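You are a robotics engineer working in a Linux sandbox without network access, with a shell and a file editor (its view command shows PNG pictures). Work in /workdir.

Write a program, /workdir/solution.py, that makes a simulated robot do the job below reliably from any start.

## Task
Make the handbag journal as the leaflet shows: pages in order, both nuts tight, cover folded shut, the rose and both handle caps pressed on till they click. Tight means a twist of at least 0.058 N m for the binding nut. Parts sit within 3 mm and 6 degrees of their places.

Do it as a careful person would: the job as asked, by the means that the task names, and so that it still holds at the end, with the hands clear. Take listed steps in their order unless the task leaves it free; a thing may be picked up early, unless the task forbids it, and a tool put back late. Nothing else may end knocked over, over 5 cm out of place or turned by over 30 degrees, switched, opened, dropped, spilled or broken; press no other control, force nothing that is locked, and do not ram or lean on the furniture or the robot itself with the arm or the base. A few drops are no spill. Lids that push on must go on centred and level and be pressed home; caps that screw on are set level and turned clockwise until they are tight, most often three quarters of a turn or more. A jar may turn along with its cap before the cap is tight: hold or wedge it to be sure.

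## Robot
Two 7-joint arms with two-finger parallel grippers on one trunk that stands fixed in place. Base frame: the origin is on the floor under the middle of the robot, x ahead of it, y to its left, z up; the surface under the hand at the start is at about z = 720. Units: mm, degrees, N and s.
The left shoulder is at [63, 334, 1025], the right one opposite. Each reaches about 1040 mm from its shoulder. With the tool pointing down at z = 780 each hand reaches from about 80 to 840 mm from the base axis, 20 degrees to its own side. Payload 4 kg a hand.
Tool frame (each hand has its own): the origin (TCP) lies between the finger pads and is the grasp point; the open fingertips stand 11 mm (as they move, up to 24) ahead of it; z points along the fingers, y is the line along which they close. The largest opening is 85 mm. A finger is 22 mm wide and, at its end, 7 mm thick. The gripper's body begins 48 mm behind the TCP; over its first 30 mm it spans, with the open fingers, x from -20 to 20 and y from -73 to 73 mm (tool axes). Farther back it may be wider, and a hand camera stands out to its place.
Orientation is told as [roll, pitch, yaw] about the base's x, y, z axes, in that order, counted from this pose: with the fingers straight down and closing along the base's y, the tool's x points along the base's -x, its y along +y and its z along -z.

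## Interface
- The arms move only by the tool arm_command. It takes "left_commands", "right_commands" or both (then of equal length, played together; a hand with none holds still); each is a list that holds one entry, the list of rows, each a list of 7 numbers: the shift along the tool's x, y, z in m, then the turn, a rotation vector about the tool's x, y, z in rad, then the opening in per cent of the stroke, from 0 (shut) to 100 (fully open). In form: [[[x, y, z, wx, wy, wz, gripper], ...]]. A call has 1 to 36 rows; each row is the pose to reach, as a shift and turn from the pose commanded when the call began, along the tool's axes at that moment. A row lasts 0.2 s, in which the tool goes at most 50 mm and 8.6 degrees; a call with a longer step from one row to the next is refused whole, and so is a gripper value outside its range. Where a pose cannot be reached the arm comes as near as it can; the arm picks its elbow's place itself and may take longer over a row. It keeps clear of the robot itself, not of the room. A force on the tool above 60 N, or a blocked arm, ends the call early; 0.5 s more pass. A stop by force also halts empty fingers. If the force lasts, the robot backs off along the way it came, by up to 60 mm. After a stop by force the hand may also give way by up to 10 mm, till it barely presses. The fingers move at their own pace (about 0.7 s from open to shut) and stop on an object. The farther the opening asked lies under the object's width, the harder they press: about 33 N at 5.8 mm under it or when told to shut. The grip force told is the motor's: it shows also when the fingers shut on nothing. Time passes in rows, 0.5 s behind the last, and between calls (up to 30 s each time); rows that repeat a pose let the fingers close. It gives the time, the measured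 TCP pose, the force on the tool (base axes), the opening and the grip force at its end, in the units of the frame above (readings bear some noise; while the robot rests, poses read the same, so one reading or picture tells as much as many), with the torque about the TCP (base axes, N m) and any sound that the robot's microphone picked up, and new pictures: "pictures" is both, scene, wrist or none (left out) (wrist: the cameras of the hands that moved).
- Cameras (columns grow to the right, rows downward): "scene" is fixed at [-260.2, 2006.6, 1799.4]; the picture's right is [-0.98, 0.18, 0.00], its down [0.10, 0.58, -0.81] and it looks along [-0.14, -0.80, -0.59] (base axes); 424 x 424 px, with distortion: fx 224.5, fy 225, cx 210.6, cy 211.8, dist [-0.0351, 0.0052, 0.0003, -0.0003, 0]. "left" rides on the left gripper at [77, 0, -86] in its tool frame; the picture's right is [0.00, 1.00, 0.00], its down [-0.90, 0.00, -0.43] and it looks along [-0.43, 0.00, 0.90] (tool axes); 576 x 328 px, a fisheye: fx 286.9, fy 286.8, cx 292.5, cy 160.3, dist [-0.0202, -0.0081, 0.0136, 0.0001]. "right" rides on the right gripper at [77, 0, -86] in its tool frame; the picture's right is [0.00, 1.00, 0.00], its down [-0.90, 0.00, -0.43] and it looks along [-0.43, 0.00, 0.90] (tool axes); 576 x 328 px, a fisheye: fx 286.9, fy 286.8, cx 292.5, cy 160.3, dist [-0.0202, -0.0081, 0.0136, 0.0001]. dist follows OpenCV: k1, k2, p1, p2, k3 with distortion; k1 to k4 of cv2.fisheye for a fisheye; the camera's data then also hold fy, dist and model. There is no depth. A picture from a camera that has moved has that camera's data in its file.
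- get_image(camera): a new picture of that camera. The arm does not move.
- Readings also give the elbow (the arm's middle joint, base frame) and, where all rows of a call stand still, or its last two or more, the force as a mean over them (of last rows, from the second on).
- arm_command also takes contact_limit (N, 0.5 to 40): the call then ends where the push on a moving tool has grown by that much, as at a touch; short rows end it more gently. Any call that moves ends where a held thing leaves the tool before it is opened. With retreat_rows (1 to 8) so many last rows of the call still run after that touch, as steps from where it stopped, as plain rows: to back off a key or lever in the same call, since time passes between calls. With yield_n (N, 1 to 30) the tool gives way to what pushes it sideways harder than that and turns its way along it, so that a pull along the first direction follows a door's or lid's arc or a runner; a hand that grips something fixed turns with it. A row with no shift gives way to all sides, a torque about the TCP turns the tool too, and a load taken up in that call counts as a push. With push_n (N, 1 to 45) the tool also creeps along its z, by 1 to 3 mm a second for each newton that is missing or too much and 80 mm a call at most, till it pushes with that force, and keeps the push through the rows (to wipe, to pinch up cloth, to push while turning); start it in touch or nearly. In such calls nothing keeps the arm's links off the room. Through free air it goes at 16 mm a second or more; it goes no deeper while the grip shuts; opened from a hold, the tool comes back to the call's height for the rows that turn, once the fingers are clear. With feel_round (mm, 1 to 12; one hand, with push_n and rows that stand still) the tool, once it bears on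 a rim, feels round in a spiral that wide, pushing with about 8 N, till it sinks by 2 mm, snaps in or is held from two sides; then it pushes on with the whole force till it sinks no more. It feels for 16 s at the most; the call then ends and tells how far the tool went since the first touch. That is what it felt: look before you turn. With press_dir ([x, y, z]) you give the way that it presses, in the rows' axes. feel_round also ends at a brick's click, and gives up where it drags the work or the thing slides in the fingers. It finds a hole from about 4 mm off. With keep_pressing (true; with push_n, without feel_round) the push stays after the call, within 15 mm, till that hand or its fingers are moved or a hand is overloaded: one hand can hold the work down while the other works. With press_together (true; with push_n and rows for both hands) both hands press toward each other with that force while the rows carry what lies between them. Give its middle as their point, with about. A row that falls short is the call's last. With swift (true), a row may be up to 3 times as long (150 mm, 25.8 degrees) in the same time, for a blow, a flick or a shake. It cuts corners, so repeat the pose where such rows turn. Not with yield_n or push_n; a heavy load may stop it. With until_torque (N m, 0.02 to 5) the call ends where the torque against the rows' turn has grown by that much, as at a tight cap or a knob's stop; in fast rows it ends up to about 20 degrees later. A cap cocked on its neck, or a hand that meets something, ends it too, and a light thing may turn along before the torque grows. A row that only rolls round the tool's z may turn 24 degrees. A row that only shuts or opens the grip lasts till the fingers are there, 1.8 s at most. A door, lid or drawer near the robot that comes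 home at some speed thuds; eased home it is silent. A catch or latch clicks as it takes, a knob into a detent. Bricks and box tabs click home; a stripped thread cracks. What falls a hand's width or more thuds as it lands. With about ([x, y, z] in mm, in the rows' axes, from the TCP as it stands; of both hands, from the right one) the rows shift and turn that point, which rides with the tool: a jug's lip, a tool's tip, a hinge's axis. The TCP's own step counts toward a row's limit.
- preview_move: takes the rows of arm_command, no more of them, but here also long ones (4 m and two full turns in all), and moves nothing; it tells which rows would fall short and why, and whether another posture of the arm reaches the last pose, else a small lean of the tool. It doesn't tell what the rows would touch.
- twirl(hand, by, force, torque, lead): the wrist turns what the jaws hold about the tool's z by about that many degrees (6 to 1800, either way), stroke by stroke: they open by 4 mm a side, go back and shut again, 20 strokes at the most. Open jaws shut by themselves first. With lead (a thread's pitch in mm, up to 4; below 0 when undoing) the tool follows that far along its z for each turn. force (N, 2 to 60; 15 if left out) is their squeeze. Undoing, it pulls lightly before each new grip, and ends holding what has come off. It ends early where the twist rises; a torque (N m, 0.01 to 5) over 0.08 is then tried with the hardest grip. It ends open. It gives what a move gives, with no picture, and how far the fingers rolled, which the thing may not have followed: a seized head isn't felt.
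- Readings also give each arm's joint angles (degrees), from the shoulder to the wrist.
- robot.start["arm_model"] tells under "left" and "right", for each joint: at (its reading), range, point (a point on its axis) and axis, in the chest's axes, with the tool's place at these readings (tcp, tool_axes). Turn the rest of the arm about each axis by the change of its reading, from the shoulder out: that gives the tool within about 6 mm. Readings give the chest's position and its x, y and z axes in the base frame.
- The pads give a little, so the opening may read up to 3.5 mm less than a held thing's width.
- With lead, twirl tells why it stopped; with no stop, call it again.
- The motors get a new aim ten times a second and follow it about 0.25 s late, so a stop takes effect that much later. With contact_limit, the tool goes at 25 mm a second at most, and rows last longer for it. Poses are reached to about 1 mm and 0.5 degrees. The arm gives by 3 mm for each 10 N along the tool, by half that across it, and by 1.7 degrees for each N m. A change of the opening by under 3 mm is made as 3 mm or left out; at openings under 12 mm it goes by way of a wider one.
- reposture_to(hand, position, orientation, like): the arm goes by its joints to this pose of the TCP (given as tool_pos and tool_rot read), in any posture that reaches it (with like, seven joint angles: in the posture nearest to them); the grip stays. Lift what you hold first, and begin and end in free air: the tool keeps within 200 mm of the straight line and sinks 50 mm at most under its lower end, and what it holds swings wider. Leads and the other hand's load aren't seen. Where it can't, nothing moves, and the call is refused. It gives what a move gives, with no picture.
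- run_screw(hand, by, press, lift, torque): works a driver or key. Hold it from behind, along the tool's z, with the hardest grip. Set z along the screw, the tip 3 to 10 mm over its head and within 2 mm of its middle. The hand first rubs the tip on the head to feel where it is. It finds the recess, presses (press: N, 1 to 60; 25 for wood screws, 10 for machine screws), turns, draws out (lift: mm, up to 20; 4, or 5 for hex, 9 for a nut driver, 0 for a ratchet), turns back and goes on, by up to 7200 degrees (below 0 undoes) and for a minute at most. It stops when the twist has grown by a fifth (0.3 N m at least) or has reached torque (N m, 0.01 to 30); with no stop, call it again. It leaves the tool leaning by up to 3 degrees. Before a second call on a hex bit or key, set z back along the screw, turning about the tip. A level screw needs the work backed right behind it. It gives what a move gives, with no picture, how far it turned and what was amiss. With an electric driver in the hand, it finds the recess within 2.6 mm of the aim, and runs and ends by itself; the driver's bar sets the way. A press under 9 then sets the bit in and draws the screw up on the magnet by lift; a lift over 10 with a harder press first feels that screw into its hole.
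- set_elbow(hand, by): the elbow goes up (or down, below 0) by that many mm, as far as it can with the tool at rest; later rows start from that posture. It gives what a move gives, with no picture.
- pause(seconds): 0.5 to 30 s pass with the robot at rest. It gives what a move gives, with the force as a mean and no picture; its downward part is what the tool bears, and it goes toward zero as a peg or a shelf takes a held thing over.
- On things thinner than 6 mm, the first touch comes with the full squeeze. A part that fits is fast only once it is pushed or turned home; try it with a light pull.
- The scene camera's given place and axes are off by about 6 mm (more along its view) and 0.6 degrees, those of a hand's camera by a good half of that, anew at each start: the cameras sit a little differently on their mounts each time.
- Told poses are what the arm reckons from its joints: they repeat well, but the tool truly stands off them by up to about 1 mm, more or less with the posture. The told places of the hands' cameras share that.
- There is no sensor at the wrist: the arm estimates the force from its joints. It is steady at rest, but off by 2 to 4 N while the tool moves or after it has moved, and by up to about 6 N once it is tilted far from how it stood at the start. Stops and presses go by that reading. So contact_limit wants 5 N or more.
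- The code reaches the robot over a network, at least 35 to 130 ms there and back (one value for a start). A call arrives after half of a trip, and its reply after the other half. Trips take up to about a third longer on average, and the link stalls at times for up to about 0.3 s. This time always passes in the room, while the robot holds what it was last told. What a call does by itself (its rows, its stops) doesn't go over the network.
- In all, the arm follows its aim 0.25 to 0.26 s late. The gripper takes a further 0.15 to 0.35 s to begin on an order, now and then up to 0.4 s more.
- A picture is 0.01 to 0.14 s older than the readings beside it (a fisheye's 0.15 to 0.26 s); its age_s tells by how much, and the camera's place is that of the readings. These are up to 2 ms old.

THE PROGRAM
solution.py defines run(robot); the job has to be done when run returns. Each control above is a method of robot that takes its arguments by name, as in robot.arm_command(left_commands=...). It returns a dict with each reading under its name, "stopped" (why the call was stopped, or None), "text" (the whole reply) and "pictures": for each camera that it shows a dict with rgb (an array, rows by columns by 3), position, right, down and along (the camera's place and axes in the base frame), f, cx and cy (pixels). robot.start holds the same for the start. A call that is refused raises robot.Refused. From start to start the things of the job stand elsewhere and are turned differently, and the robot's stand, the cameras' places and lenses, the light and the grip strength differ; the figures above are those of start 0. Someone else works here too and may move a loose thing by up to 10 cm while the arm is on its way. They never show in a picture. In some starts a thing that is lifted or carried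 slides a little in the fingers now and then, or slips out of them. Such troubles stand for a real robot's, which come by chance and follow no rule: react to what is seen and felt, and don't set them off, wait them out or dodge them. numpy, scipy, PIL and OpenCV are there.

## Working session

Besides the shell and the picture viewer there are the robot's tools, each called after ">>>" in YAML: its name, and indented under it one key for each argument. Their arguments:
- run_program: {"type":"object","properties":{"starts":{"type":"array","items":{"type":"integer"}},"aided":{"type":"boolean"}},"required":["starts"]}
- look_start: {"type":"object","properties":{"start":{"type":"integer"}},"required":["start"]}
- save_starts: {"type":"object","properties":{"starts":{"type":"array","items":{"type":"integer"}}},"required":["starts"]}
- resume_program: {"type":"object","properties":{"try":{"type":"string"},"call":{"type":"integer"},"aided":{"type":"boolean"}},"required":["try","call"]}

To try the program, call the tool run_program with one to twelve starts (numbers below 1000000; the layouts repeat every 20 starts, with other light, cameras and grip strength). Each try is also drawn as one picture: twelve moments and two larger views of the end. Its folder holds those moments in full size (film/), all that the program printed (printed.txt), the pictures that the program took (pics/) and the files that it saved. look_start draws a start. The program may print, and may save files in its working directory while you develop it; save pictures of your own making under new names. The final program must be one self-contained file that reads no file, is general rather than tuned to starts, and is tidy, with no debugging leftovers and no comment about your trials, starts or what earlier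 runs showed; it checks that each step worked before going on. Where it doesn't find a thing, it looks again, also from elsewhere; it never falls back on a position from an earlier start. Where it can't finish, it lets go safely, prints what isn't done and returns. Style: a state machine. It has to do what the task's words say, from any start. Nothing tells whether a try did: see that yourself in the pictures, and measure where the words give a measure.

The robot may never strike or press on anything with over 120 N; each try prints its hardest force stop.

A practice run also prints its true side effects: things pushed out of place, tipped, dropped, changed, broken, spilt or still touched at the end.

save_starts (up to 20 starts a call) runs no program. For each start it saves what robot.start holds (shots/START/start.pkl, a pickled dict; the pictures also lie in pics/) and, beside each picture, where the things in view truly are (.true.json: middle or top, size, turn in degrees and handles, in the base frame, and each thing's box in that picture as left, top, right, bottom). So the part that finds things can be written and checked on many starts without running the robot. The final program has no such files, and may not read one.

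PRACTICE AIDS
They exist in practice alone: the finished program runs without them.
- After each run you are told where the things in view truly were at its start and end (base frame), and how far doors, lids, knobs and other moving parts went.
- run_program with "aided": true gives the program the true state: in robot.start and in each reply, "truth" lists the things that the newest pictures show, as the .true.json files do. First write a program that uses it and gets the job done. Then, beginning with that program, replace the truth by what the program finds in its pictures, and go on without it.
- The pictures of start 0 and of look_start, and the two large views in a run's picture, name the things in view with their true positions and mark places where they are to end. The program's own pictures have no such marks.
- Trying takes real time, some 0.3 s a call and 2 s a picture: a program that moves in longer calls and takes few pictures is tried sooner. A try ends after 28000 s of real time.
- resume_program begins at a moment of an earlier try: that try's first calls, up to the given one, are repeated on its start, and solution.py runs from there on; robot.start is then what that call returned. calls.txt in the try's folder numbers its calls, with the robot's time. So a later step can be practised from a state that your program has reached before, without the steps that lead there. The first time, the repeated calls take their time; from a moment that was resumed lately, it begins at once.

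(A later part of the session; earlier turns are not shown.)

```bash
cd /workdir; cat src/h_job.py
```

```text
# ---------------------------------------------------------------- the job

FRONT_RISE = ((5, 5, 86), (10, 10, 82), (20, 20, 74), (30, 30, 70), (45, 45, 67), (60, 60, 64), (75, 75, 61),
              (90, 90, 58), (95, 100, 54), (98, 110, 48), (101, 120, 41))
FRONT_OVER = ((101, 130, 37), (101, 140, 34), (101, 149, 33))
FLAP_PATH = ((8, 9, 42), (16, 18, 41), (28, 31, 40), (42, 46, 39), (56, 62, 39), (70, 77, 38), (84, 92, 38),
             (93, 107, 38), (95, 120, 37), (95, 135, 37), (95, 147, 37))
STROKE_TURN, STROKES, TIGHT = 260.0, 6, 0.11
MOST_VISITS = 25


class Job(Bench):
    """One method for each state. It does one piece of work, checks it, and gives the next state."""

    def __init__(self, robot):
        super().__init__(robot)
        self.first_views = [self.left.view(), self.right.view()]
        self.missing_pages = list(PAGE_ORDER)
        self.bare_posts, self.loose_nuts, self.bare_pins = [0, 1], {}, [1, 0]

    def survey(self):
        cover, score = max(map(spot_cover, self.first_views), key=lambda find: find[1])
        if self.cover is None and score > 0.38:
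            self.cover = cover
        self.right.straighten()
        self.right.park()
        self.left.straighten()
        self.find_block(self.find_cover())
        return State.SEAT_COVER

    def seat_cover(self):
        self.find_cover()
        offset = inverse(self.seat()) @ self.cover
        if abs(offset[0, 3]) < 15 and abs(offset[1, 3]) < 7 and abs(yaw_of(offset)) < 5 and tilt_of(offset) < 2:
            self.cover = at_height(levelled(self.cover), BLOCK_Z + CARD)
            return State.CALIBRATE
        if self.clear_handle(np.inf):
            return State.SEAT_COVER
        arm = self.use(self.left)
        hold = pose(CLASP_POST + UP * (12 + finger_reach(5)), tool(0))
        by = 90 - yaw_of(self.cover) % 360
        midway = flat(self.seat()[:3, 3] - (35, 0, 0), yaw_of(self.cover) + by / 2)
        view = arm.shoot(raised(self.cover @ hold, 45), midway @ hold, self.seat() @ hold, opening=26)
        self.cover = self.fit_open(view, self.cover)
        if self.cover is None:
            raise Trouble("the cover is not where it was")
        arm.pick(self.cover, self.cover @ hold, 5, 0, clear=28, slack=3)
        arm.go(arm.putting(at_height(self.cover, 765)), step=8)
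        arm.go(*(arm.putting(at_height(place, 765)) for place in (midway, self.seat())), step=20)
        arm.go(arm.putting(raised(self.seat(), 15)), step=8, rest=3, pictures="wrist")
        held = self.fit_open(arm.view(), arm.load())
        if held is not None:
            arm.held = inverse(arm.pose) @ held
        arm.settle(arm.putting(raised(self.seat(), 8)), step=8)
        arm.touch(arm.putting(raised(self.seat(), -14)))
        self.cover = self.seat()
        arm.release(14)
        return State.SEAT_COVER

    def calibrate(self):
        if not self.calibrated:
            covers = [self.calibrate_arm(self.use(arm)) for arm in (self.right, self.left)]
            self.cover, self.right.bias = covers[1], covers[0] @ inverse(covers[1])
            self.calibrated = True
            self.find_block(self.find_cover())
            return State.SEAT_COVER
        self.cover = at_height(self.cover, self.cover_z)
        return State.STACK_PAGES

    def calibrate_arm(self, arm):
        """Feels for the cover's height, then finds the camera's errors from six pictures; gives the cover's pose."""
        centre = apply(self.cover, (10, 0, 0))
        views = [arm.shoot(arm.eased(pose(centre + shift, tool(yaw)), centre), opening=STROKE) for shift, yaw in
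                 (((0, 0, 170), -90), ((0, 70, 85), -90), ((0, -70, 85), -120), ((0, 0, 85), -180),
                  ((0, 0, 85), -260), ((-30, 30, 75), -240))]
        feeler = arm.eased(pose(centre + UP * finger_reach(0), tool(-180)), centre)
        shut = arm.shoot(raised(feeler, 12), height=800, opening=0)
        if not arm.touch(raised(feeler, -10)):
            raise Trouble("the cover was not felt", State.SEAT_COVER)
        self.cover_z = apply(arm.pose, [(x, y, finger_reach(0)) for x in (-9, 9) for y in (-4, 4)])[:, 2].min()
        arm.go(raised(arm.aim, 50), step=15)
        found = calibrate(views, shut, at_height(self.cover, self.cover_z), arm.correction)
        if found is None:
            raise Trouble("the cover's print was not found in all pictures", State.SEAT_COVER)
        arm.correction = found[0]
        return levelled(found[1])

    def stack_pages(self):
        if not self.missing_pages:
            return State.SET_NUTS
        name, level = self.missing_pages[0], PAGE_THICK * (len(PAGE_ORDER) - len(self.missing_pages) + 1)
        if not self.unchecked:
            self.lay_page(name, level)
        yaw = self.left.yaw
        stacked = any(self.page_shows(name, level, yaw + turned) for turned in (0, -50))
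        self.unchecked = False
        if not stacked:
            raise Trouble(f"the {name} page does not lie on the stack")
        self.missing_pages.pop(0)
        return State.STACK_PAGES

    def lay_page(self, name, level):
        """Takes a page by its long edges and threads it on the binding posts."""
        arm = self.use(self.left)
        if not self.colours:
            self.find_pages()
        seat = self.on_cover(arm, (PAGE_SEAT, 0, level))
        page = self.pages.pop(name) if name in self.pages else self.retrieve_page(name, seat)
        hold, _ = self.page_hold(page, seat)
        view = arm.shoot(raised(page @ hold, 40), seat @ hold, height=800, opening=PAGE_WIDTH + 12)
        page = fit_page(view, page, (30, 30, 8, 1, 1, 30), reach=9)
        if page is None or not self.may_be(name, page_colour(view, page)):
            raise Trouble(f"the {name} page is not where it was")
        page = levelled(page) if tilt_of(page) < 2.5 else page
        arm.pick(page, page @ hold, PAGE_WIDTH, PAGE_WIDTH - 2, clear=9, slack=4)
        over = BINDING_HEIGHT + PAGE_THICK - level
        for _ in range(3):
            view = arm.shoot(arm.putting(raised(seat, over + 22)), height=810)
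            page = likeliest([view], arm.slips(range(-16, 17, 4)), lambda eye: PAGE_OUTLINE, 3)
            page = fit_page(view, page, (10, 10, 3, 3, 3, 5), reach=3, least=(0.16, 0.17))
            if page is None or arm.width < PAGE_WIDTH - 1.1:
                raise Trouble(f"the {name} page has slid in the fingers")
            arm.held = inverse(arm.pose) @ page
            if not self.track(arm, view):
                raise Trouble("the cover is not where it was", State.SEAT_COVER)
            seat = self.on_cover(arm, (PAGE_SEAT, 0, level))
            arm.settle(arm.putting(raised(seat, over + 4)), step=10)
            self.unchecked = True
            arm.touch(*(arm.putting(raised(seat, height)) for height in (over + 1.5, 3)))
            if arm.load()[2, 3] < seat[2, 3] + over - 3:
                arm.release(rise=30)
                return
            self.unchecked = False
        raise Trouble(f"the {name} page did not go over the posts")

    def page_shows(self, name, level, yaw):
        """Whether a picture with the hand at a yaw shows a page at a level: not the one below, nor one propped up."""
        view = self.look_at_cover(self.use(self.left), (PAGE_SEAT, 0, level), 135, [yaw], aside=0.25)
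        seat = self.on_cover(self.left, (PAGE_SEAT, 0, level))
        propped = pivoted(seat, apply(seat, (-PAGE_WIDTH / 2, 0, 0)), seat[:3, 1] * (1.3 * level - 32))
        scores = [locate([view], guess, lambda eye: PAGE_OUTLINE, 5)[1] for guess in (seat, propped)]
        page = fit_page(view, seat, (5, 5, 5, 1, 1, 5), reach=2) if scores[0] > scores[1] - 0.03 else None
        top_two = PAGE_ORDER[:PAGE_ORDER.index(name) + 1][-2:]
        return (page is not None and seated(page, seat, 2.2, 2.5) and abs(page - seat)[2, 3] < 2.5
                and name in name_colours([page_colour(view, page)], self.colours, top_two))

    def nut_height(self, post):
        """The height of the nut on a binding post, or None if there is none."""
        arm = self.left
        view = self.look_at_cover(arm, BINDING_POSTS[post] + UP * NUT_LOOSE, 130, (-120, -90, -60), 0.6)
        return nut_on_post(view, self.on_cover(arm, BINDING_POSTS[post])[:3, 3])

    def set_nuts(self):
        if not self.bare_posts:
            return State.TIGHTEN_NUTS
        arm, post = self.left, self.bare_posts[0]
        self.right.park()
        seats = [(flat(BINDING_POSTS[post] + UP * NUT_LOOSE, yaw), pitch, 0)
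                 for yaw in (150, 180, 210) for pitch in range(-18, 19, 6)]
        if not self.unchecked:
            self.bring(arm, NUT, self.fetch(NUT, seats), BINDING_HEIGHT, 800)
            arm.release(rise=30)
        height = self.nut_height(post)
        self.unchecked = False
        if height is None or height > NUT_LOOSE + 2:
            raise Trouble("the nut does not sit on its post")
        self.loose_nuts[self.bare_posts.pop(0)] = 0
        return State.SET_NUTS

    def tighten_nuts(self):
        if not self.loose_nuts:
            return State.MAKE_ROOM
        arm, post = self.left, min(self.loose_nuts)
        if not self.right.pressing:
            self.hold_down(-68, 0)
        height = self.nut_height(post)
        if height is None:
            del self.loose_nuts[post]
            self.bare_posts.append(post)
            raise Trouble("a nut has come off its post", State.SET_NUTS)

        def grasp():
            foot = NUT_LOOSE - self.loose_nuts[post] * STROKE_TURN / 360 * NUT_PITCH
            upright = self.on_cover(arm, BINDING_POSTS[post] + UP * foot) @ NUT.hold(0, 0)
            return pose(upright[:3, 3], tool(arm.bearing(upright) - 180 + STROKE_TURN / 2))

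        arm.travel(raised(grasp(), 12), height=800, opening=22)
        arm.settle(grasp(), step=6)
        while self.loose_nuts[post] < STROKES:
            arm.grip(NUT.squeeze)
            if arm.width < NUT.squeeze + 0.5:
                raise Trouble("the fingers did not close on the nut")
            arm.go(raised(arm.aim, -1), loaded=True)
            stopped = arm.roll(-STROKE_TURN, loaded=True)
            self.loose_nuts[post] += 1
            arm.grip(22)
            if stopped or arm.roll(STROKE_TURN):
                raise Trouble("the wrist was stopped while it turned the nut")
            arm.settle(grasp())
        stops = 0
        for _ in range(4):
            arm.adopt(self.robot.twirl(hand=arm.name, by=720, force=15, lead=NUT_PITCH, torque=TIGHT))
            stops += "twist" in (arm.reply["stopped"] or "")
            if stops == 2:
                break
        arm.release(4, rise=30)
        height = self.nut_height(post)
        if stops < 2 or height is None or height > NUT_TIGHT + 1.5:
            raise Trouble("the nut is not tight on the pages")
        del self.loose_nuts[post]
        return State.TIGHTEN_NUTS

    def make_room(self):
        """Sees to it that nothing is in the way of the folding fingers, and that the rose is ready to be taken."""
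        self.right.park()
        part, views = self.find_part(ROSE)
        u, v, _ = apply(inverse(self.cover), part[:3, 3])
        if tilt_of(part) > 10 or u < 220 and abs(v) < 30 or under_cover(self.cover, part[:3, 3], 12):
            self.restage(ROSE, part, views)
            return State.MAKE_ROOM
        return State.MAKE_ROOM if self.clear_handle(2 - BEAD_RADIUS) else State.FOLD_FRONT

    def fold_front(self):
        self.right.park()
        arm = self.left
        if self.creased:
            arm.go(at_height(arm.aim, 880))
        self.look_at_cover(arm, (-50 * self.creased, 0, 0), 230 if self.creased else 170, (-120, -90))
        arm.travel(self.finger(arm, 190, 0, 40, STROKE, outer=False), height=arm.aim[2, 3])
        self.hold_down(-44, 25)
        self.hook_panel(arm, 0, STROKE, 175)
        self.creased = True
        self.lead_panel(arm, 0, STROKE, FRONT_RISE)
        self.hold_down(-75, 25)
        self.lead_panel(arm, 0, STROKE, FRONT_OVER)
        self.close_panel(arm, 0, STROKE, FRONT_OVER[-1], 40, (20, 34, 26))
        if not 22.5 < self.corner(arm)[2] < 27:
            raise Trouble("the front panel's eyelet did not go over the clasp post")
        arm.hold(22)
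        self.folded = True
        return State.FOLD_FLAP

    def fold_flap(self):
        arm = self.right
        self.hook_panel(arm, FLAP_V, 56, -137)
        self.lead_panel(arm, FLAP_V, 56, FLAP_PATH)
        self.close_panel(arm, FLAP_V, 56, FLAP_PATH[-1], 44, (-14, -36, -33))
        u, v, z = self.corner(arm)
        arm.go(self.finger(arm, u, v, z, lean=60), loaded=True, rest=2, pictures="wrist")
        _, score = locate([arm.view()], self.on_cover(arm), lambda eye: PRESSED_FLAP, 8, 0.5, (-2, 0, 2))
        if score < 0.25 or not 23.5 < z < 29.8:
            raise Trouble("the flap does not lie shut over the clasp post")
        arm.hold(12)
        self.left.go(moved(self.left.aim, 25 * self.cover[:3, 0] + 25 * UP), step=5)
        self.left.pressing = False
        return State.PRESS_ROSE

    def press_rose(self):
        arm = self.left
        seats = [(flat(CLASP_POST + UP * ROSE_HOME, 180), pitch, 0) for pitch in (0, -6, -12, -18)]
        self.press_on(ROSE, seats, CLASP_HEIGHT, 820)
        self.clasped = True
        arm.park()
        self.right.go(raised(self.right.aim, 25), step=5)
        self.right.pressing = False
        return State.LAY_HANDLE

    def lay_handle(self):
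        arm = self.right
        view = self.bag_view()
        seat = self.on_cover(arm) @ HANDLE_SEAT
        handle = fit_handle([view], seat)
        if handle is not None and (abs(apply(handle - seat, HANDLE_ENDS)) < (3.5, 3.5, 11.5)).all():
            return State.PRESS_CAPS
        if not self.find_handle():
            raise Trouble("the handle was not found")
        self.take_handle(seat)
        view = arm.shoot(arm.putting(raised(seat, 45)), height=CARRY_Z)
        handle = likeliest([view], arm.slips((-18, -12, -6, 0, 6, 12, 18), (-6, 0, 6)), handle_shape, 3)
        handle = fit_handle([view], handle, (5, 5, 3, 6, 6, 3))
        if handle is None:
            raise Trouble("the handle has slid in the fingers")
        arm.held = inverse(arm.pose) @ handle
        arm.go(arm.putting(raised(seat, 45)))
        arm.settle(arm.putting(raised(seat, PIN_HEIGHT + 4)), step=10)
        arm.touch(*(arm.putting(raised(seat, height)) for height in (PIN_HEIGHT + 1.5, 1.5)))
        arm.release()
        self.handle = seat
        return State.LAY_HANDLE

    def press_caps(self):
        if not self.bare_pins:
            return State.CHECK
        pin = EAR_PINS[self.bare_pins[0]]
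        outward = np.sign(pin[1]) * 105
        seats = [(flat(pin + UP * CAP_HOME, outward + 90 - 90 * way), way * pitch, way * min(4, 4 - pitch / 4))
                 for way in (1, -1) for pitch in range(-24, 19, 6)]
        self.press_on(CAP, seats, PIN_HEIGHT, 805)
        self.bare_pins.pop(0)
        return State.PRESS_CAPS

    def check(self):
        """Looks whether the bag is still shut under its rose, and both caps are on their pins."""
        arm = self.right
        self.bag_view()
        for index, pin in enumerate(EAR_PINS):
            base = self.on_cover(arm, pin)[:3, 3]
            if not any(cap_on_pin(arm.look(base, 135, [yaw], aside=0.6), base) for yaw in (-270, -250, -290)):
                self.bare_pins.append(index)
        if self.bare_pins:
            raise Trouble("a cap is not on its pin", State.PRESS_CAPS)
        return State.DONE

    def recover(self, everything=False):
        """Puts back what is held and lifts the hands clear; a hand that holds the cover down stays, till the end."""
        for arm in (self.left, self.right):
            arm.pressing &= not everything
            try:
                if not arm.pressing:
                    arm.withdraw()
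            except (Trouble, self.robot.Refused):
                arm.held = None
                arm.grip(arm.width + 10)


def run(robot):
    job, state, visits = Job(robot), State.SURVEY, Counter()
    while state is not State.DONE and visits[state] < MOST_VISITS:
        visits[state] += 1
        try:
            state = getattr(job, state.name.lower())()
        except (Trouble, robot.Refused, ValueError, cv2.error) as trouble:
            print(f"Trouble while {state.value}: {trouble}")
            job.recover()
            state = getattr(trouble, "back", None) or state
    job.recover(everything=True)
    job.left.park()
    job.right.park()
    if state is State.DONE:
        print("The journal is finished.")
    else:
        print("Not done:", ", ".join(later.value for later in list(State)[list(State).index(state):-1]))
```

```bash
cd /workdir; cat src/f_arm.py
```

```text
# ---------------------------------------------------------------- the arms

class Trouble(Exception):
    """A step did not go as it should; back names an earlier state that has to be done again."""

    def __init__(self, message, back=None):
        super().__init__(message)
        self.back = back


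TRAVEL_Z = 815.0
CARRY_Z = 835.0      # a held thing clears the folded bag
STROKE = 85.0
WRIST = vec(0, 0, -310)
ALL_YAWS = np.arange(0, 360, 15.0)
HAND_HULL = np.array([(102, y, z) for y in (-25, 25) for z in (-70, -110)]
                     + [(x, y, -48) for x in (-20, 20) for y in (-73, 73)]
                     + [55 * toward(angle) + UP * z for angle in ALL_YAWS for z in (-130, -310)])


class Arm:
    """One arm: its measured pose, the pose last commanded, its camera and what it holds."""

    def __init__(self, robot, name):
        self.robot, self.name = robot, name
        self.side = 1 if name == "left" else -1
        self.shoulder = (np.array(robot.start["chest position"])
                         + robot.start["arm_model"][name]["point"][1])
        self.correction = np.zeros(7)
        self.bias = np.eye(4)    # turns a true pose into the one that this arm measures
        self.fence = np.inf      # x of the leaflet's foot
        self.held = None         # a held thing's pose in the tool frame
        self.origin = None       # the tool pose in which it was picked up
        self.let_go_at = None    # where it was lost or put back after trouble
        self.fumbles = []        # grasps that came to nothing
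        self.pressing = False    # the fingers hold the cover down
        self.clicked = False
        self.opening = STROKE
        self.adopt(robot.start)

    def read(self, reply):
        self.reply = reply
        angles = Rotation.from_euler("xyz", reply[self.name + "_tool_rot"], degrees=True)
        self.pose = pose(reply[self.name + "_tool_pos"], angles.as_matrix() @ TOOL_DOWN)
        self.width = reply[self.name + "_width"]
        self.joints = reply[self.name + "_joint angles"]
        self.force = vec(*reply[self.name + "_wrist_force"])
        self.clicked |= any(sound in reply.get("text", "").partition("heard:")[2] for sound in ("snap", "click"))

    def adopt(self, reply):
        """Takes the measured pose as the commanded one, after a call that found its own way."""
        self.read(reply)
        self.aim = self.pose
        wound = self.bearing(self.pose) - 180 - self.side * self.joints[6]
        self.yaw = wound + wrap(yaw_and_lean(self.pose)[0] - wound)

    def view(self):
        return View(self.reply["pictures"][self.name], self.pose, self.width, self.correction)

    def load(self):
        """Where the held thing is."""
        return self.pose @ self.held

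    def putting(self, place):
        """The tool pose that brings the held thing to a place."""
        return place @ inverse(self.held)

    def slips(self, pitches, rolls=(0,)):
        """Poses to which the held thing may have slid: turned about the closing line or across it, and sunk."""
        tip = apply(self.pose, UP * (finger_reach(self.width) - 4))
        return [raised(pivoted(self.load(), tip, self.pose[:3, :3] @ (roll, pitch, 0)), -sunk)
                for pitch in pitches for roll in rolls for sunk in (0, 2.5)]

    # -- which poses suit the arm

    def bearing(self, target):
        """The direction of the forearm as the leant tool sees it; the last joint turns from there."""
        reach = apply(target, WRIST) - self.shoulder
        bend = np.arccos(np.clip((norm(reach) ** 2 + 314 ** 2 - 421 ** 2) / (628 * norm(reach)), -1, 1))
        slope = min(bend - np.arcsin(unit(reach)[2]), 1.2)
        forearm = toward(heading(reach)) * np.cos(slope) - UP * np.sin(slope)
        return heading(turn(-yaw_and_lean(target)[1]) @ forearm)

    def strain(self, target):
        """By how many mm the wrist would be outside its comfortable distance from the shoulder."""
        distance = norm(apply(target, WRIST) - self.shoulder)
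        return max(0.0, distance - 712, 275 - distance)

    def awkward(self, target):
        """A cost for strain, for a wrist near its stop, a hand near the leaflet and a grasp that has failed."""
        x, _, z = apply(target, HAND_HULL).T
        room = abs(wrap(yaw_and_lean(target)[0] - self.bearing(target)))
        failed = sum(norm((target - old)[:3, 3]) < 8 and abs(target[:3, 1] @ old[:3, 1]) > 0.9 for old in self.fumbles)
        return (self.strain(target) * (1 + self.strain(target) / 15) + 2 * max(0, 30 - room) + 25 * failed
                + max(0, (x - 0.36 * (z - TABLE_Z)).max() - self.fence))

    def effort(self, target):
        return self.awkward(target) + norm(yaw_and_lean(target)[1]) / 4 + abs(self.winding(target) - self.yaw) / 40

    def eased(self, target, point):
        """The pose, leant about a point as little as brings it into comfortable reach."""
        axis = unit(np.cross(UP, point - self.shoulder))
        for angle in sorted(range(-45, 46, 2), key=abs):
            if self.strain(target) == 0:
                break
            leant = pivoted(target, point, axis * angle)
            if self.strain(leant) == 0:
                return leant
        return target

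    def winding(self, *targets):
        """The yaw of the first target, in the turn that leaves the wrist most room for them all."""
        yaws = np.unwrap([yaw_and_lean(target)[0] for target in targets], period=360)
        offsets = np.unwrap([yaw - self.bearing(target) for yaw, target in zip(yaws, targets)], period=360)
        middle = (offsets.min() + offsets.max()) / 2
        return yaws[0] + wrap(middle + 180) - 180 - middle

    # -- moves

    def play(self, rows, loaded=False, **options):
        """Runs rows (pose, yaw in full turns); gives why they stopped early, or None.

        loaded says that the tool presses on something and so stands off its commanded pose.
        """
        while rows:
            batch, rows = rows[:36], rows[36:]
            steps = [inverse(self.aim) @ row for row, _ in batch]
            commands = [[*map(float, s[:3, 3] / 1000), *map(float, np.radians(rotvec_of(s))),
                         self.opening / STROKE * 100] for s in steps]
            extra = {k: v for k, v in options.items() if not (rows and k == "pictures")}
            reply = self.robot.arm_command(**{self.name + "_commands": [commands]}, **extra)
            self.read(reply)
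            self.aim, self.yaw = batch[-1]
            stopped = reply["stopped"] or ("out of reach" if "out of reach" in reply["text"] else None)
            distance, angle = gap(self.aim, self.pose)
            if stopped or not loaded and (distance > 2 or angle > 1):
                self.adopt(reply)
            if stopped:
                return stopped
        return None

    def move(self, *targets, opening=None, step=45.0, yaw=None, rest=0, **options):
        """Goes through the targets in straight lines; yaw names the last one's yaw in full turns."""
        if opening is not None:
            self.opening = float(np.clip(opening, 0, STROKE))
        rows = []
        position, (_, lean), angle = self.aim[:3, 3], yaw_and_lean(self.aim), self.yaw
        for target in targets:
            new_angle, new_lean = yaw_and_lean(target)
            near = angle if yaw is None or target is not targets[-1] else yaw
            new_angle = near + wrap(new_angle - near)
            count = int(np.ceil(max(norm(target[:3, 3] - position) / step, 1,
                                    np.hypot(new_angle - angle, 1.3 * norm(new_lean - lean)) / 7.5)))
            for k in np.arange(1, count + 1) / count:
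                row_angle = angle + k * (new_angle - angle)
                rows.append((pose(position + k * (target[:3, 3] - position),
                                  tool(row_angle, lean + k * (new_lean - lean))), row_angle))
            position, lean, angle = target[:3, 3], new_lean, new_angle
        return self.play(rows + (rows[-1:] or [(self.aim, self.yaw)]) * rest, **options)

    def go(self, *targets, **options):
        """A move that must get there."""
        stopped = self.move(*targets, **options)
        if stopped:
            raise Trouble(f"the {self.name} arm stopped: {stopped}")

    def roll(self, by, **options):
        """Turns the upright tool about its axis in the fastest rows; clockwise is below 0."""
        angles = np.linspace(0, by, int(np.ceil(abs(by) / 23.5)) + 1)[1:]
        return self.play([(self.aim @ flat((0, 0, 0), -angle), self.yaw + angle) for angle in angles], **options)

    def settle(self, target, **options):
        """Goes to a pose, so that the next move takes out what the motors leave over."""
        self.go(target, rest=1, **options)
        self.aim = self.pose

    def travel(self, target, *later, height=TRAVEL_Z, opening=None, **options):
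        """Goes up, across and down to a pose, with the wrist turned to suit the later poses too."""
        height = max(height, min(self.aim[2, 3], target[2, 3]))
        if self.aim[2, 3] < height - 1:
            self.go(at_height(self.aim, height), step=20)
        self.pressing = False
        above = at_height(target, max(height, target[2, 3]))
        low = target[2, 3] < height
        self.go(above, yaw=self.winding(target, *later), opening=opening, step=45 if self.held is None else 25,
                **({} if low else options))
        if low:
            self.go(target, step=20, **options)

    def shoot(self, target=None, *later, **options):
        """A picture from a pose, taken once the arm has come to rest."""
        if target is None:
            self.go(rest=1, pictures="wrist")
        else:
            self.travel(target, *later, rest=3, pictures="wrist", **options)
        return self.view()

    def look(self, point, height, yaws=ALL_YAWS, aside=0.2):
        """A picture of a point from a height over it, with the camera aside by a share of that height."""
        poses = [self.eased(pose(point + UP * (height - 86) + toward(yaw) * (77 - aside * height), tool(yaw)), point)
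                 for yaw in yaws]
        return self.shoot(min(poses, key=self.effort), opening=STROKE if self.held is None else None)

    def grip(self, opening):
        self.move(opening=opening, rest=1, loaded=True)

    def touch(self, *targets):
        """Moves gently down through some poses; tells whether something was met on the way.

        The force is only an estimate, so a stop counts once it has come twice at the same height.
        """
        stop = np.inf
        while True:
            ahead = [target for target in targets[:-1] if target[2, 3] < self.pose[2, 3]]
            stopped = self.move(*ahead, targets[-1], step=2.0, contact_limit=6.0)
            if stopped and "force" not in stopped and "blocked" not in stopped:
                raise Trouble(f"the {self.name} arm stopped: {stopped}")
            if self.pose[2, 3] > min(stop - 0.7, np.inf if stopped else targets[-1][2, 3] + 1.8):
                self.adopt(self.reply)
                return True
            if not stopped:
                return False
            stop = self.pose[2, 3]

    def push(self, force, *shifts, rows=10, **options):
        """Presses straight down with a force, and wipes through some shifts from where the tool is."""
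        self.move(*(moved(self.aim, shift) for shift in shifts), step=1.5, rest=rows, push_n=force,
                  press_dir=[float(c) for c in -self.aim[2, :3]], **options)
        self.adopt(self.reply)

    def hold(self, force):
        """Presses straight down, and goes on pressing while the other hand works."""
        self.push(force, rows=6, keep_pressing=True)
        self.pressing = True

    def press_home(self, forces):
        """Presses harder and harder till it clicks, and eases off."""
        for force in forces:
            if not self.clicked:
                self.push(force)
        self.push(3, rows=5)

    def pick(self, thing, grasp, width, squeeze, clear, slack):
        """Takes a thing of a width from a height clear over its grasp; the floor may be higher by a slack."""
        advance = finger_reach(width) - finger_reach(self.opening)      # the fingertips come down as they close
        advance -= (self.opening - width) / 2 * abs(grasp[2, 1])        # but the lower one of a leant hand less so
        self.fumbles.append(grasp)
        self.settle(raised(grasp, clear + 3), step=20)
        floor = self.touch(raised(grasp, clear), raised(grasp, -advance))
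        if self.pose[2, 3] > grasp[2, 3] + slack:
            raise Trouble("the fingers met something before they were round the part")
        self.go(raised(self.aim, advance + 0.3 * floor))
        self.grip(squeeze)
        if not max(width - 3.5, squeeze + 0.5) <= self.width < width + 2:
            raise Trouble("the fingers did not close on the part")
        self.fumbles.pop()
        self.held, self.origin, self.let_go_at = inverse(self.pose) @ thing, self.pose, None

    def release(self, by=10.0, rise=45.0):
        self.held = None
        self.grip(self.width + by)
        self.go(raised(self.aim, rise), step=12)

    def withdraw(self):
        """After trouble: puts back what is still held, and lifts the hand clear."""
        self.adopt(self.reply)
        if self.held is not None:
            if self.width > self.opening + 0.5:
                self.travel(raised(self.origin, 20), height=max(self.aim[2, 3] + 10, CARRY_Z))
                self.touch(self.origin)
                self.fumbles.append(self.origin)
            self.let_go_at = vec(*self.load()[:2, 3], BLOCK_Z)
        if self.held is not None or self.aim[2, 3] < TRAVEL_Z and not self.pressing:
            self.release(6)

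    def park(self):
        if self.side * self.aim[1, 3] < 480 or self.aim[2, 3] < 880:
            yaw = np.clip(self.yaw, -280, -80)
            self.travel(pose((400, 520 * self.side, 900), tool(yaw)), height=860, opening=STROKE)

    def straighten(self):
        """Brings the arm into its usual posture, with the elbow over the line to the hand."""
        if self.joints[1] < 0 or abs(self.joints[2]) > 100:
            target = pose((450, self.pose[1, 3], max(1000, self.pose[2, 3] - 50)), tool(-90))
            azimuth = heading(target[:3, 3] - self.shoulder)
            self.adopt(self.robot.reposture_to(
                hand=self.name, position=[float(c) for c in target[:3, 3]], orientation=[0, 0, -90],
                like=[-self.side * azimuth, 35, 0, 95, 0, 50, self.side * (azimuth - 90)]))
```

```bash
cd /workdir; sed -n 1,290p src/g_bench.py
```

```text
# ---------------------------------------------------------------- finding and handling things

class State(Enum):
    SURVEY = "finding the cover and the pressing block"
    SEAT_COVER = "laying the cover on the block"
    CALIBRATE = "measuring the cameras against the cover"
    STACK_PAGES = "stacking the pages"
    SET_NUTS = "setting the nuts on their posts"
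    TIGHTEN_NUTS = "tightening the nuts"
    MAKE_ROOM = "making room to fold"
    FOLD_FRONT = "folding the front panel"
    FOLD_FLAP = "folding the flap"
    PRESS_ROSE = "pressing the rose on"
    LAY_HANDLE = "laying the handle on its pins"
    PRESS_CAPS = "pressing the caps on"
    CHECK = "checking the finished journal"
    DONE = "done"


ACROSS = (165.0, 180.0, 195.0)      # yaws at which the picture's long side lies along the bench
FLAP_V = 32.0                       # where along its width the flap is folded and held


class Bench:
    """What is known of the things on the bench, and the skills to find, take and press them."""

    def __init__(self, robot):
        self.robot = robot
        self.left, self.right = Arm(robot, "left"), Arm(robot, "right")
        self.block = self.cover = self.handle = self.handle_view = None
        self.calibrated = self.creased = self.folded = self.clasped = False
        self.unchecked = False      # a part was carried toward its place, and may or may not be there
        self.pages, self.homes, self.colours = {}, {}, {}
        self.leads = {NUT: [], ROSE: [], CAP: []}
        self.refuted = []           # leads that were followed up in vain

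    def use(self, arm):
        """Gets the other arm out of the way, unless it is holding the cover down."""
        other = self.right if arm is self.left else self.left
        if not other.pressing:
            other.park()
        return arm

    def on_cover(self, arm, point=(0, 0, 0)):
        """The cover's pose, shifted to a point of it, as an arm measures it."""
        return arm.bias @ self.cover @ pose(point)

    def seat(self):
        return self.block @ flat((SEAT_ON_BLOCK, 0, CARD))

    def sweep(self, arm, *first):
        """Points to look at: where the arm last let go, some others, and then the whole bench from there outward."""
        first = [point for point in (arm.let_go_at, *first) if point is not None]
        columns = (320, 60) if self.right.pressing else (320, 30, -240)
        rest = [self.block[:3, 3] + (x, arm.side * y, 0) for y in columns for x in (-140, 45)]
        return first + (sorted(rest, key=lambda point: norm(point - first[0])) if first else rest)

    # -- the cover

    def fit_open(self, view, guess, sigma=ANY_WAY):
        """The open cover's pose near a guess, or None. Once the front panel is creased, it no longer lies flat."""
        return fit_cover(view, guess, sigma, (-137, 0 if self.creased else 175))

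    def overview(self, point):
        return self.use(self.left).look(point, 265, ACROSS, aside=0.3)

    def find_cover(self):
        """Looks for the open cover, at its last place first."""
        points = [vec(x, y, BLOCK_Z) for x in (560, 400) for y in (100, 350, -150)]
        if self.cover is not None:
            points.insert(0, apply(self.cover, (20, 0, 0)))
        for point in points:
            view = self.overview(point)
            cover, score = spot_cover(view)
            cover = self.fit_open(view, cover) if score > (0.2 if self.creased else 0.33) else None
            if cover is not None:
                self.cover = cover
                return view
        raise Trouble("the cover was not found")

    def find_block(self, view):
        """Looks again from over where the block seems to be, till it is in the middle of the picture."""
        for aside, least in ((-200, 0.38), (200, 0.38), (0, 0.38), (0, 0.31)):
            for _ in range(3):
                block, score = spot_block(view, self.cover)
                if score < 0.3:
                    break
                if abs(block[1, 3] - view.position[1]) < 45 and score > least:
                    self.block = block
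                    self.left.fence = self.right.fence = block[0, 3] + 125
                    return
                view = self.overview(block[:3, 3])
            view = self.overview(vec(*self.cover[:2, 3], BLOCK_Z) + (0, aside, 0))
        raise Trouble("the pressing block was not found")

    def track(self, arm, view, reach=12):
        """Brings the cover's pose up to date from a close picture; tells whether that showed it."""
        guess = self.on_cover(arm)
        cover = fit_bag(view, guess, self.clasped, reach) if self.folded else self.fit_open(view, guess, ON_LEVEL)
        if cover is not None:
            self.cover = inverse(arm.bias) @ cover
        return cover is not None

    def look_at_cover(self, arm, point, height, yaws, aside=0.2):
        """A picture of a point of the cover, with its pose brought up to date; looks from higher up if need be."""
        for rise, reach in ((0, 12), (80, 110), (0, 12)):
            view = arm.look(self.on_cover(arm, point)[:3, 3], height + rise, yaws, aside)
            if self.track(arm, view, reach) and not rise:
                return view
        raise Trouble("the cover is not where it was", None if self.folded else State.SEAT_COVER)

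    def bag_view(self):
        """A picture of the folded bag and its handle from above, with the bag's pose brought up to date."""
        return self.look_at_cover(self.use(self.right), HANDLE_SEAT[:3, 3], 175, [-90], aside=0.1)

    # -- pages and handle

    def sweep_for_pages(self, stances):
        """Yields, after each picture, all that has looked like a page at some heights and tilts so far."""
        arm, finds = self.use(self.left), []
        for point in self.sweep(arm, *(self.block[:3, 3] + (-165, y, 0) for y in (95, -95))):
            view = arm.look(point, 250, ACROSS)
            finds += [find for z, tilt in stances for find in spot_pages(view, z, tilt)]
            finds = [self.without_glare(find) for find in distinct(finds, 20)]
            yield finds

    def find_pages(self):
        """Finds all the pages, and notes how their colours look in this light."""
        for finds in self.sweep_for_pages([(PAGE_Z, 0)]):
            if len(finds) >= len(PAGE_ORDER):
                for name, index in name_colours([colour for *_, colour in finds], PAGE_COLOURS, PAGE_ORDER).items():
                    _, self.pages[name], self.colours[name] = finds[index]
                    self.homes[name] = at_height(self.pages[name], PAGE_Z)
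                return
        raise Trouble("the pages were not found")

    def search_for_pages(self, seat):
        """Yields what looks like a page: near where one was let go, on the posts, and then anywhere on the bench."""
        arm = self.use(self.left)
        for point, yaws in ((arm.let_go_at, ACROSS), (seat[:3, 3], (255, 270, 285)), (seat[:3, 3], ACROSS)):
            if point is not None:
                point = vec(*point[:2], BLOCK_Z + 12)
                yield from spot_propped_pages(arm.look(point, 200, yaws, aside=0.1), point)
        for finds in self.sweep_for_pages([(PAGE_Z + rise, 8) for rise in (-6, 4, 16)]):
            yield from finds

    def find_page(self, name, seat):
        """Finds a page that is no longer where it was, and makes sure of it from two sides."""
        arm, others = self.left, list(self.pages.values())

        def suits(page, colour):
            return (self.may_be(name, colour) and not seated(page, seat, 3, 5)
                    and not any(seated(page, other, 10, 10) for other in others))

        for _, rough, tone in self.search_for_pages(seat):
            if suits(rough, tone):
                views = [arm.look(rough[:3, 3], 160, yaw_of(rough) + yaw + vec(0, 180), aside=0.3) for yaw in (0, 90)]
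                for _, page, colour in fit_propped_page(views, rough):
                    if suits(page, colour):
                        return page
                if not seated(rough, seat, 30, 90):
                    others.append(rough)
        self.unchecked = True
        raise Trouble(f"the {name} page was not found")

    def page_hold(self, page, place, width=PAGE_WIDTH, runs=(40, -40)):
        """The best hold on a page's long edges at some runs from its middle, and a cost for what is in the way."""
        posts = apply(self.on_cover(self.left), POST_POINTS)
        pages = np.reshape([apply(other, PAGE_EDGE[:, 0]) for other in self.pages.values()], (-1, 3))
        options = []
        for run in runs:
            hold = pose((0, run, finger_reach(width) - 5), tool(np.sign(run) * 90))
            x, y, _ = abs(apply(inverse(page @ hold), posts)).T
            cost = np.max(17 - x[(y > width / 2 - 6) & (y < width / 2 + 23)], initial=0)
            x, y, _ = abs(apply(inverse(page @ hold), pages)).T
            cost += 10 * ((x < 13) & (y < width / 2 + 15)).any()
            options.append((10 * cost + self.left.awkward(page @ hold) + self.left.awkward(place @ hold), hold, cost))
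        return min(options, key=lambda option: option[0])[1:]

    def retrieve_page(self, name, seat):
        """Finds a stray page. If it is propped up or hemmed in, it is first laid back on its rails."""
        arm, home = self.left, self.homes[name]
        page = self.find_page(name, seat)
        if tilt_of(page) < 8 and self.page_hold(page, seat)[1] == 0:
            return page
        frame, width = squared(page)
        hold, _ = self.page_hold(frame, home, width, [sign * run for run in (17, 26, 10, 35, 48) for sign in (1, -1)])
        tips = apply(frame @ hold, [(0, y, finger_reach(width)) for y in (-width / 2, width / 2)])
        too_deep = seat[2, 3] - PAGE_THICK - 0.5 - tips[:, 2].min()      # the page below is to stay where it is
        rise = too_deep if norm((page - seat)[:2, 3]) < 70 and 0 < too_deep < 5.5 else 0
        grasp = raised(frame @ hold, rise)
        arm.travel(raised(grasp, 45), home @ hold, height=810, opening=width + 14)
        arm.pick(frame, grasp, width, width - 3.3, clear=np.ptp(apply(page, PAGE_EDGE[:, 0])[:, 2]) + 9, slack=5)
        arm.travel(arm.putting(raised(home, 14)), height=810)
        arm.touch(arm.putting(raised(home, -2)))
        arm.release(16)
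        return home

    def may_be(self, name, colour):
        """Whether a colour suits a page nearly as well as it suits any."""
        errors = {page: norm(tint(colour) - tint(known)) for page, known in self.colours.items()}
        return errors[name] < min(errors.values()) + 0.22

    def without_glare(self, find):
        """A page that shows white from afar is looked at closely, as its colour may be drowned."""
        quality, page, colour = find
        if colour.min() < 235 or quality == np.inf:
            return find
        view = self.left.look(page[:3, 3], 135, aside=0.4)
        return np.inf, page, page_colour(view, page)

    def find_handle(self):
        """Looks for the handle, at its last place first; tells whether it was found."""
        arm = self.use(self.right)
        last = None if self.handle is None else apply(self.handle, HANDLE_MIDDLE)
        for point in self.sweep(arm, last, *(self.block[:3, 3] + (20, y, 0) for y in (-300, -150))):
            view = self.handle_view = arm.look(point, 240, ACROSS)
            for z, sigma in ((BLOCK_Z + 2, ANY_WAY), (BLOCK_Z + 20, (30, 30, 15, 15, 15, 30))):
                handle, score = spot_handle(view, z, lambda grid: under_cover(self.cover, grid) & (not self.folded))
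                self.handle = fit_handle([view], handle, sigma) if score > 0.4 else None
                if self.handle is not None:
                    return True
        return False

    def take_handle(self, place):
        """Takes the handle near the apex of its arc, where the fingers have room and a place for it is in reach."""
        arm, doubt = self.right, 0 if self.calibrated else 9
        grid, busy = clutter(self.handle_view, BLOCK_Z)
        options = []
        for run in BEAD_PITCH * np.arange(-5, 6):
            bead, along = bead_at(run)
            sunk = np.clip((BLOCK_Z + 2.5 - apply(self.handle, bead)[2]) / 2, 0, 1)
            for yaw in (0, 180):
                hold = pose(bead + UP * (finger_reach(2 * BEAD_RADIUS) - 5), tool(heading(along) + yaw))
                cost = arm.awkward(self.handle @ hold) + arm.awkward(place @ hold) + abs(run) / 5
                options.append((cost + sunk * self.fouling(grid, busy, BEAD_RADIUS, self.handle @ hold), hold))
        _, hold = min(options, key=lambda option: option[0])
        view = arm.shoot(raised(self.handle @ hold, 45), place @ hold, opening=28 + doubt)
        handle = fit_handle([view, self.handle_view] if self.calibrated else [view], self.handle)
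        if handle is None:
            raise Trouble("the handle is not where it was")
        self.handle = handle
        arm.pick(handle, raised(handle @ hold, -doubt), 2 * BEAD_RADIUS, 0, clear=16 + 2 * doubt, slack=5 + 2 * doubt)

    def crowding(self, handle, height):
        """Whether the handle lies on the cover's seat, or higher than a height where the flap is hooked."""
        u, v, z = apply(inverse(self.seat()) @ handle, BEADS[:, 0]).T
        return ((u > -165) & (u < 200) & (abs(v) < 78) | (u > -225) & (abs(v - FLAP_V) < 28) & (z > height)).any()

    def clear_handle(self, height):
        """Moves the handle away from the block if it is in the way; tells whether it was."""
        if not self.find_handle() or not self.crowding(self.handle, height):
            return False
        place = at_height(levelled(self.handle), BOARD_Z + BEAD_RADIUS)
        while self.crowding(moved(place, 12 * self.block[:3, 0]), -np.inf):
            place = moved(place, -5 * self.block[:3, 0])
        arm = self.right
        self.take_handle(place)
        arm.travel(arm.putting(at_height(place, BLOCK_Z + BEAD_RADIUS + 4)), height=790)
        arm.touch(arm.putting(at_height(place, BLOCK_Z + BEAD_RADIUS)))
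        arm.release()
        self.handle = place
        return True

    # -- nuts, rose and caps

    def arm_for(self, kind):
        return self.use(self.right if kind is CAP else self.left)

    def loose(self, point, view=None):
        """Whether a loose part may lie at a point: not on the leaflet, nor at or behind a post or an eyelet."""
        fittings = apply(self.cover, POST_POINTS if self.folded else [*POST_POINTS, *EYELETS])
        if view is not None:
            fittings = view.on_plane(view.pixel(fittings), point)
        return point[0] < self.block[0, 3] + 135 and np.linalg.norm((fittings - point)[:, :2], axis=1).min() > 9

    def note_leads(self, arm, view, kind):
        """Adds what a picture shows to the leads. Those far across the bench, or tried in vain, count for less."""
        leads = []
        for clue, spot in spot_parts(view, kind):
            if self.loose(spot[:3, 3], view) and norm(spot[:3, 3] - arm.shoulder) < 900:
                guesses = [kind.lying(spot[:3, 3], *stance) for stance in ROUGH_STANCES]
                shape = max(locate([view], guess, kind.shape, 3)[1] for guess in guesses)
                doubt = (0.4 * under_cover(self.cover, spot[:3, 3])
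                         + 0.3 * (arm.side * (self.block - spot)[1, 3] > 110)
                         + 0.1 * min(3, sum(norm((spot - old)[:2, 3]) < 10 for old in self.refuted)))
                leads.append((min(clue, 0.7) + shape - doubt, spot))
        self.leads[kind] = distinct(self.leads[kind] + leads, 12)

    def inspect(self, arm, kind, lead):
```

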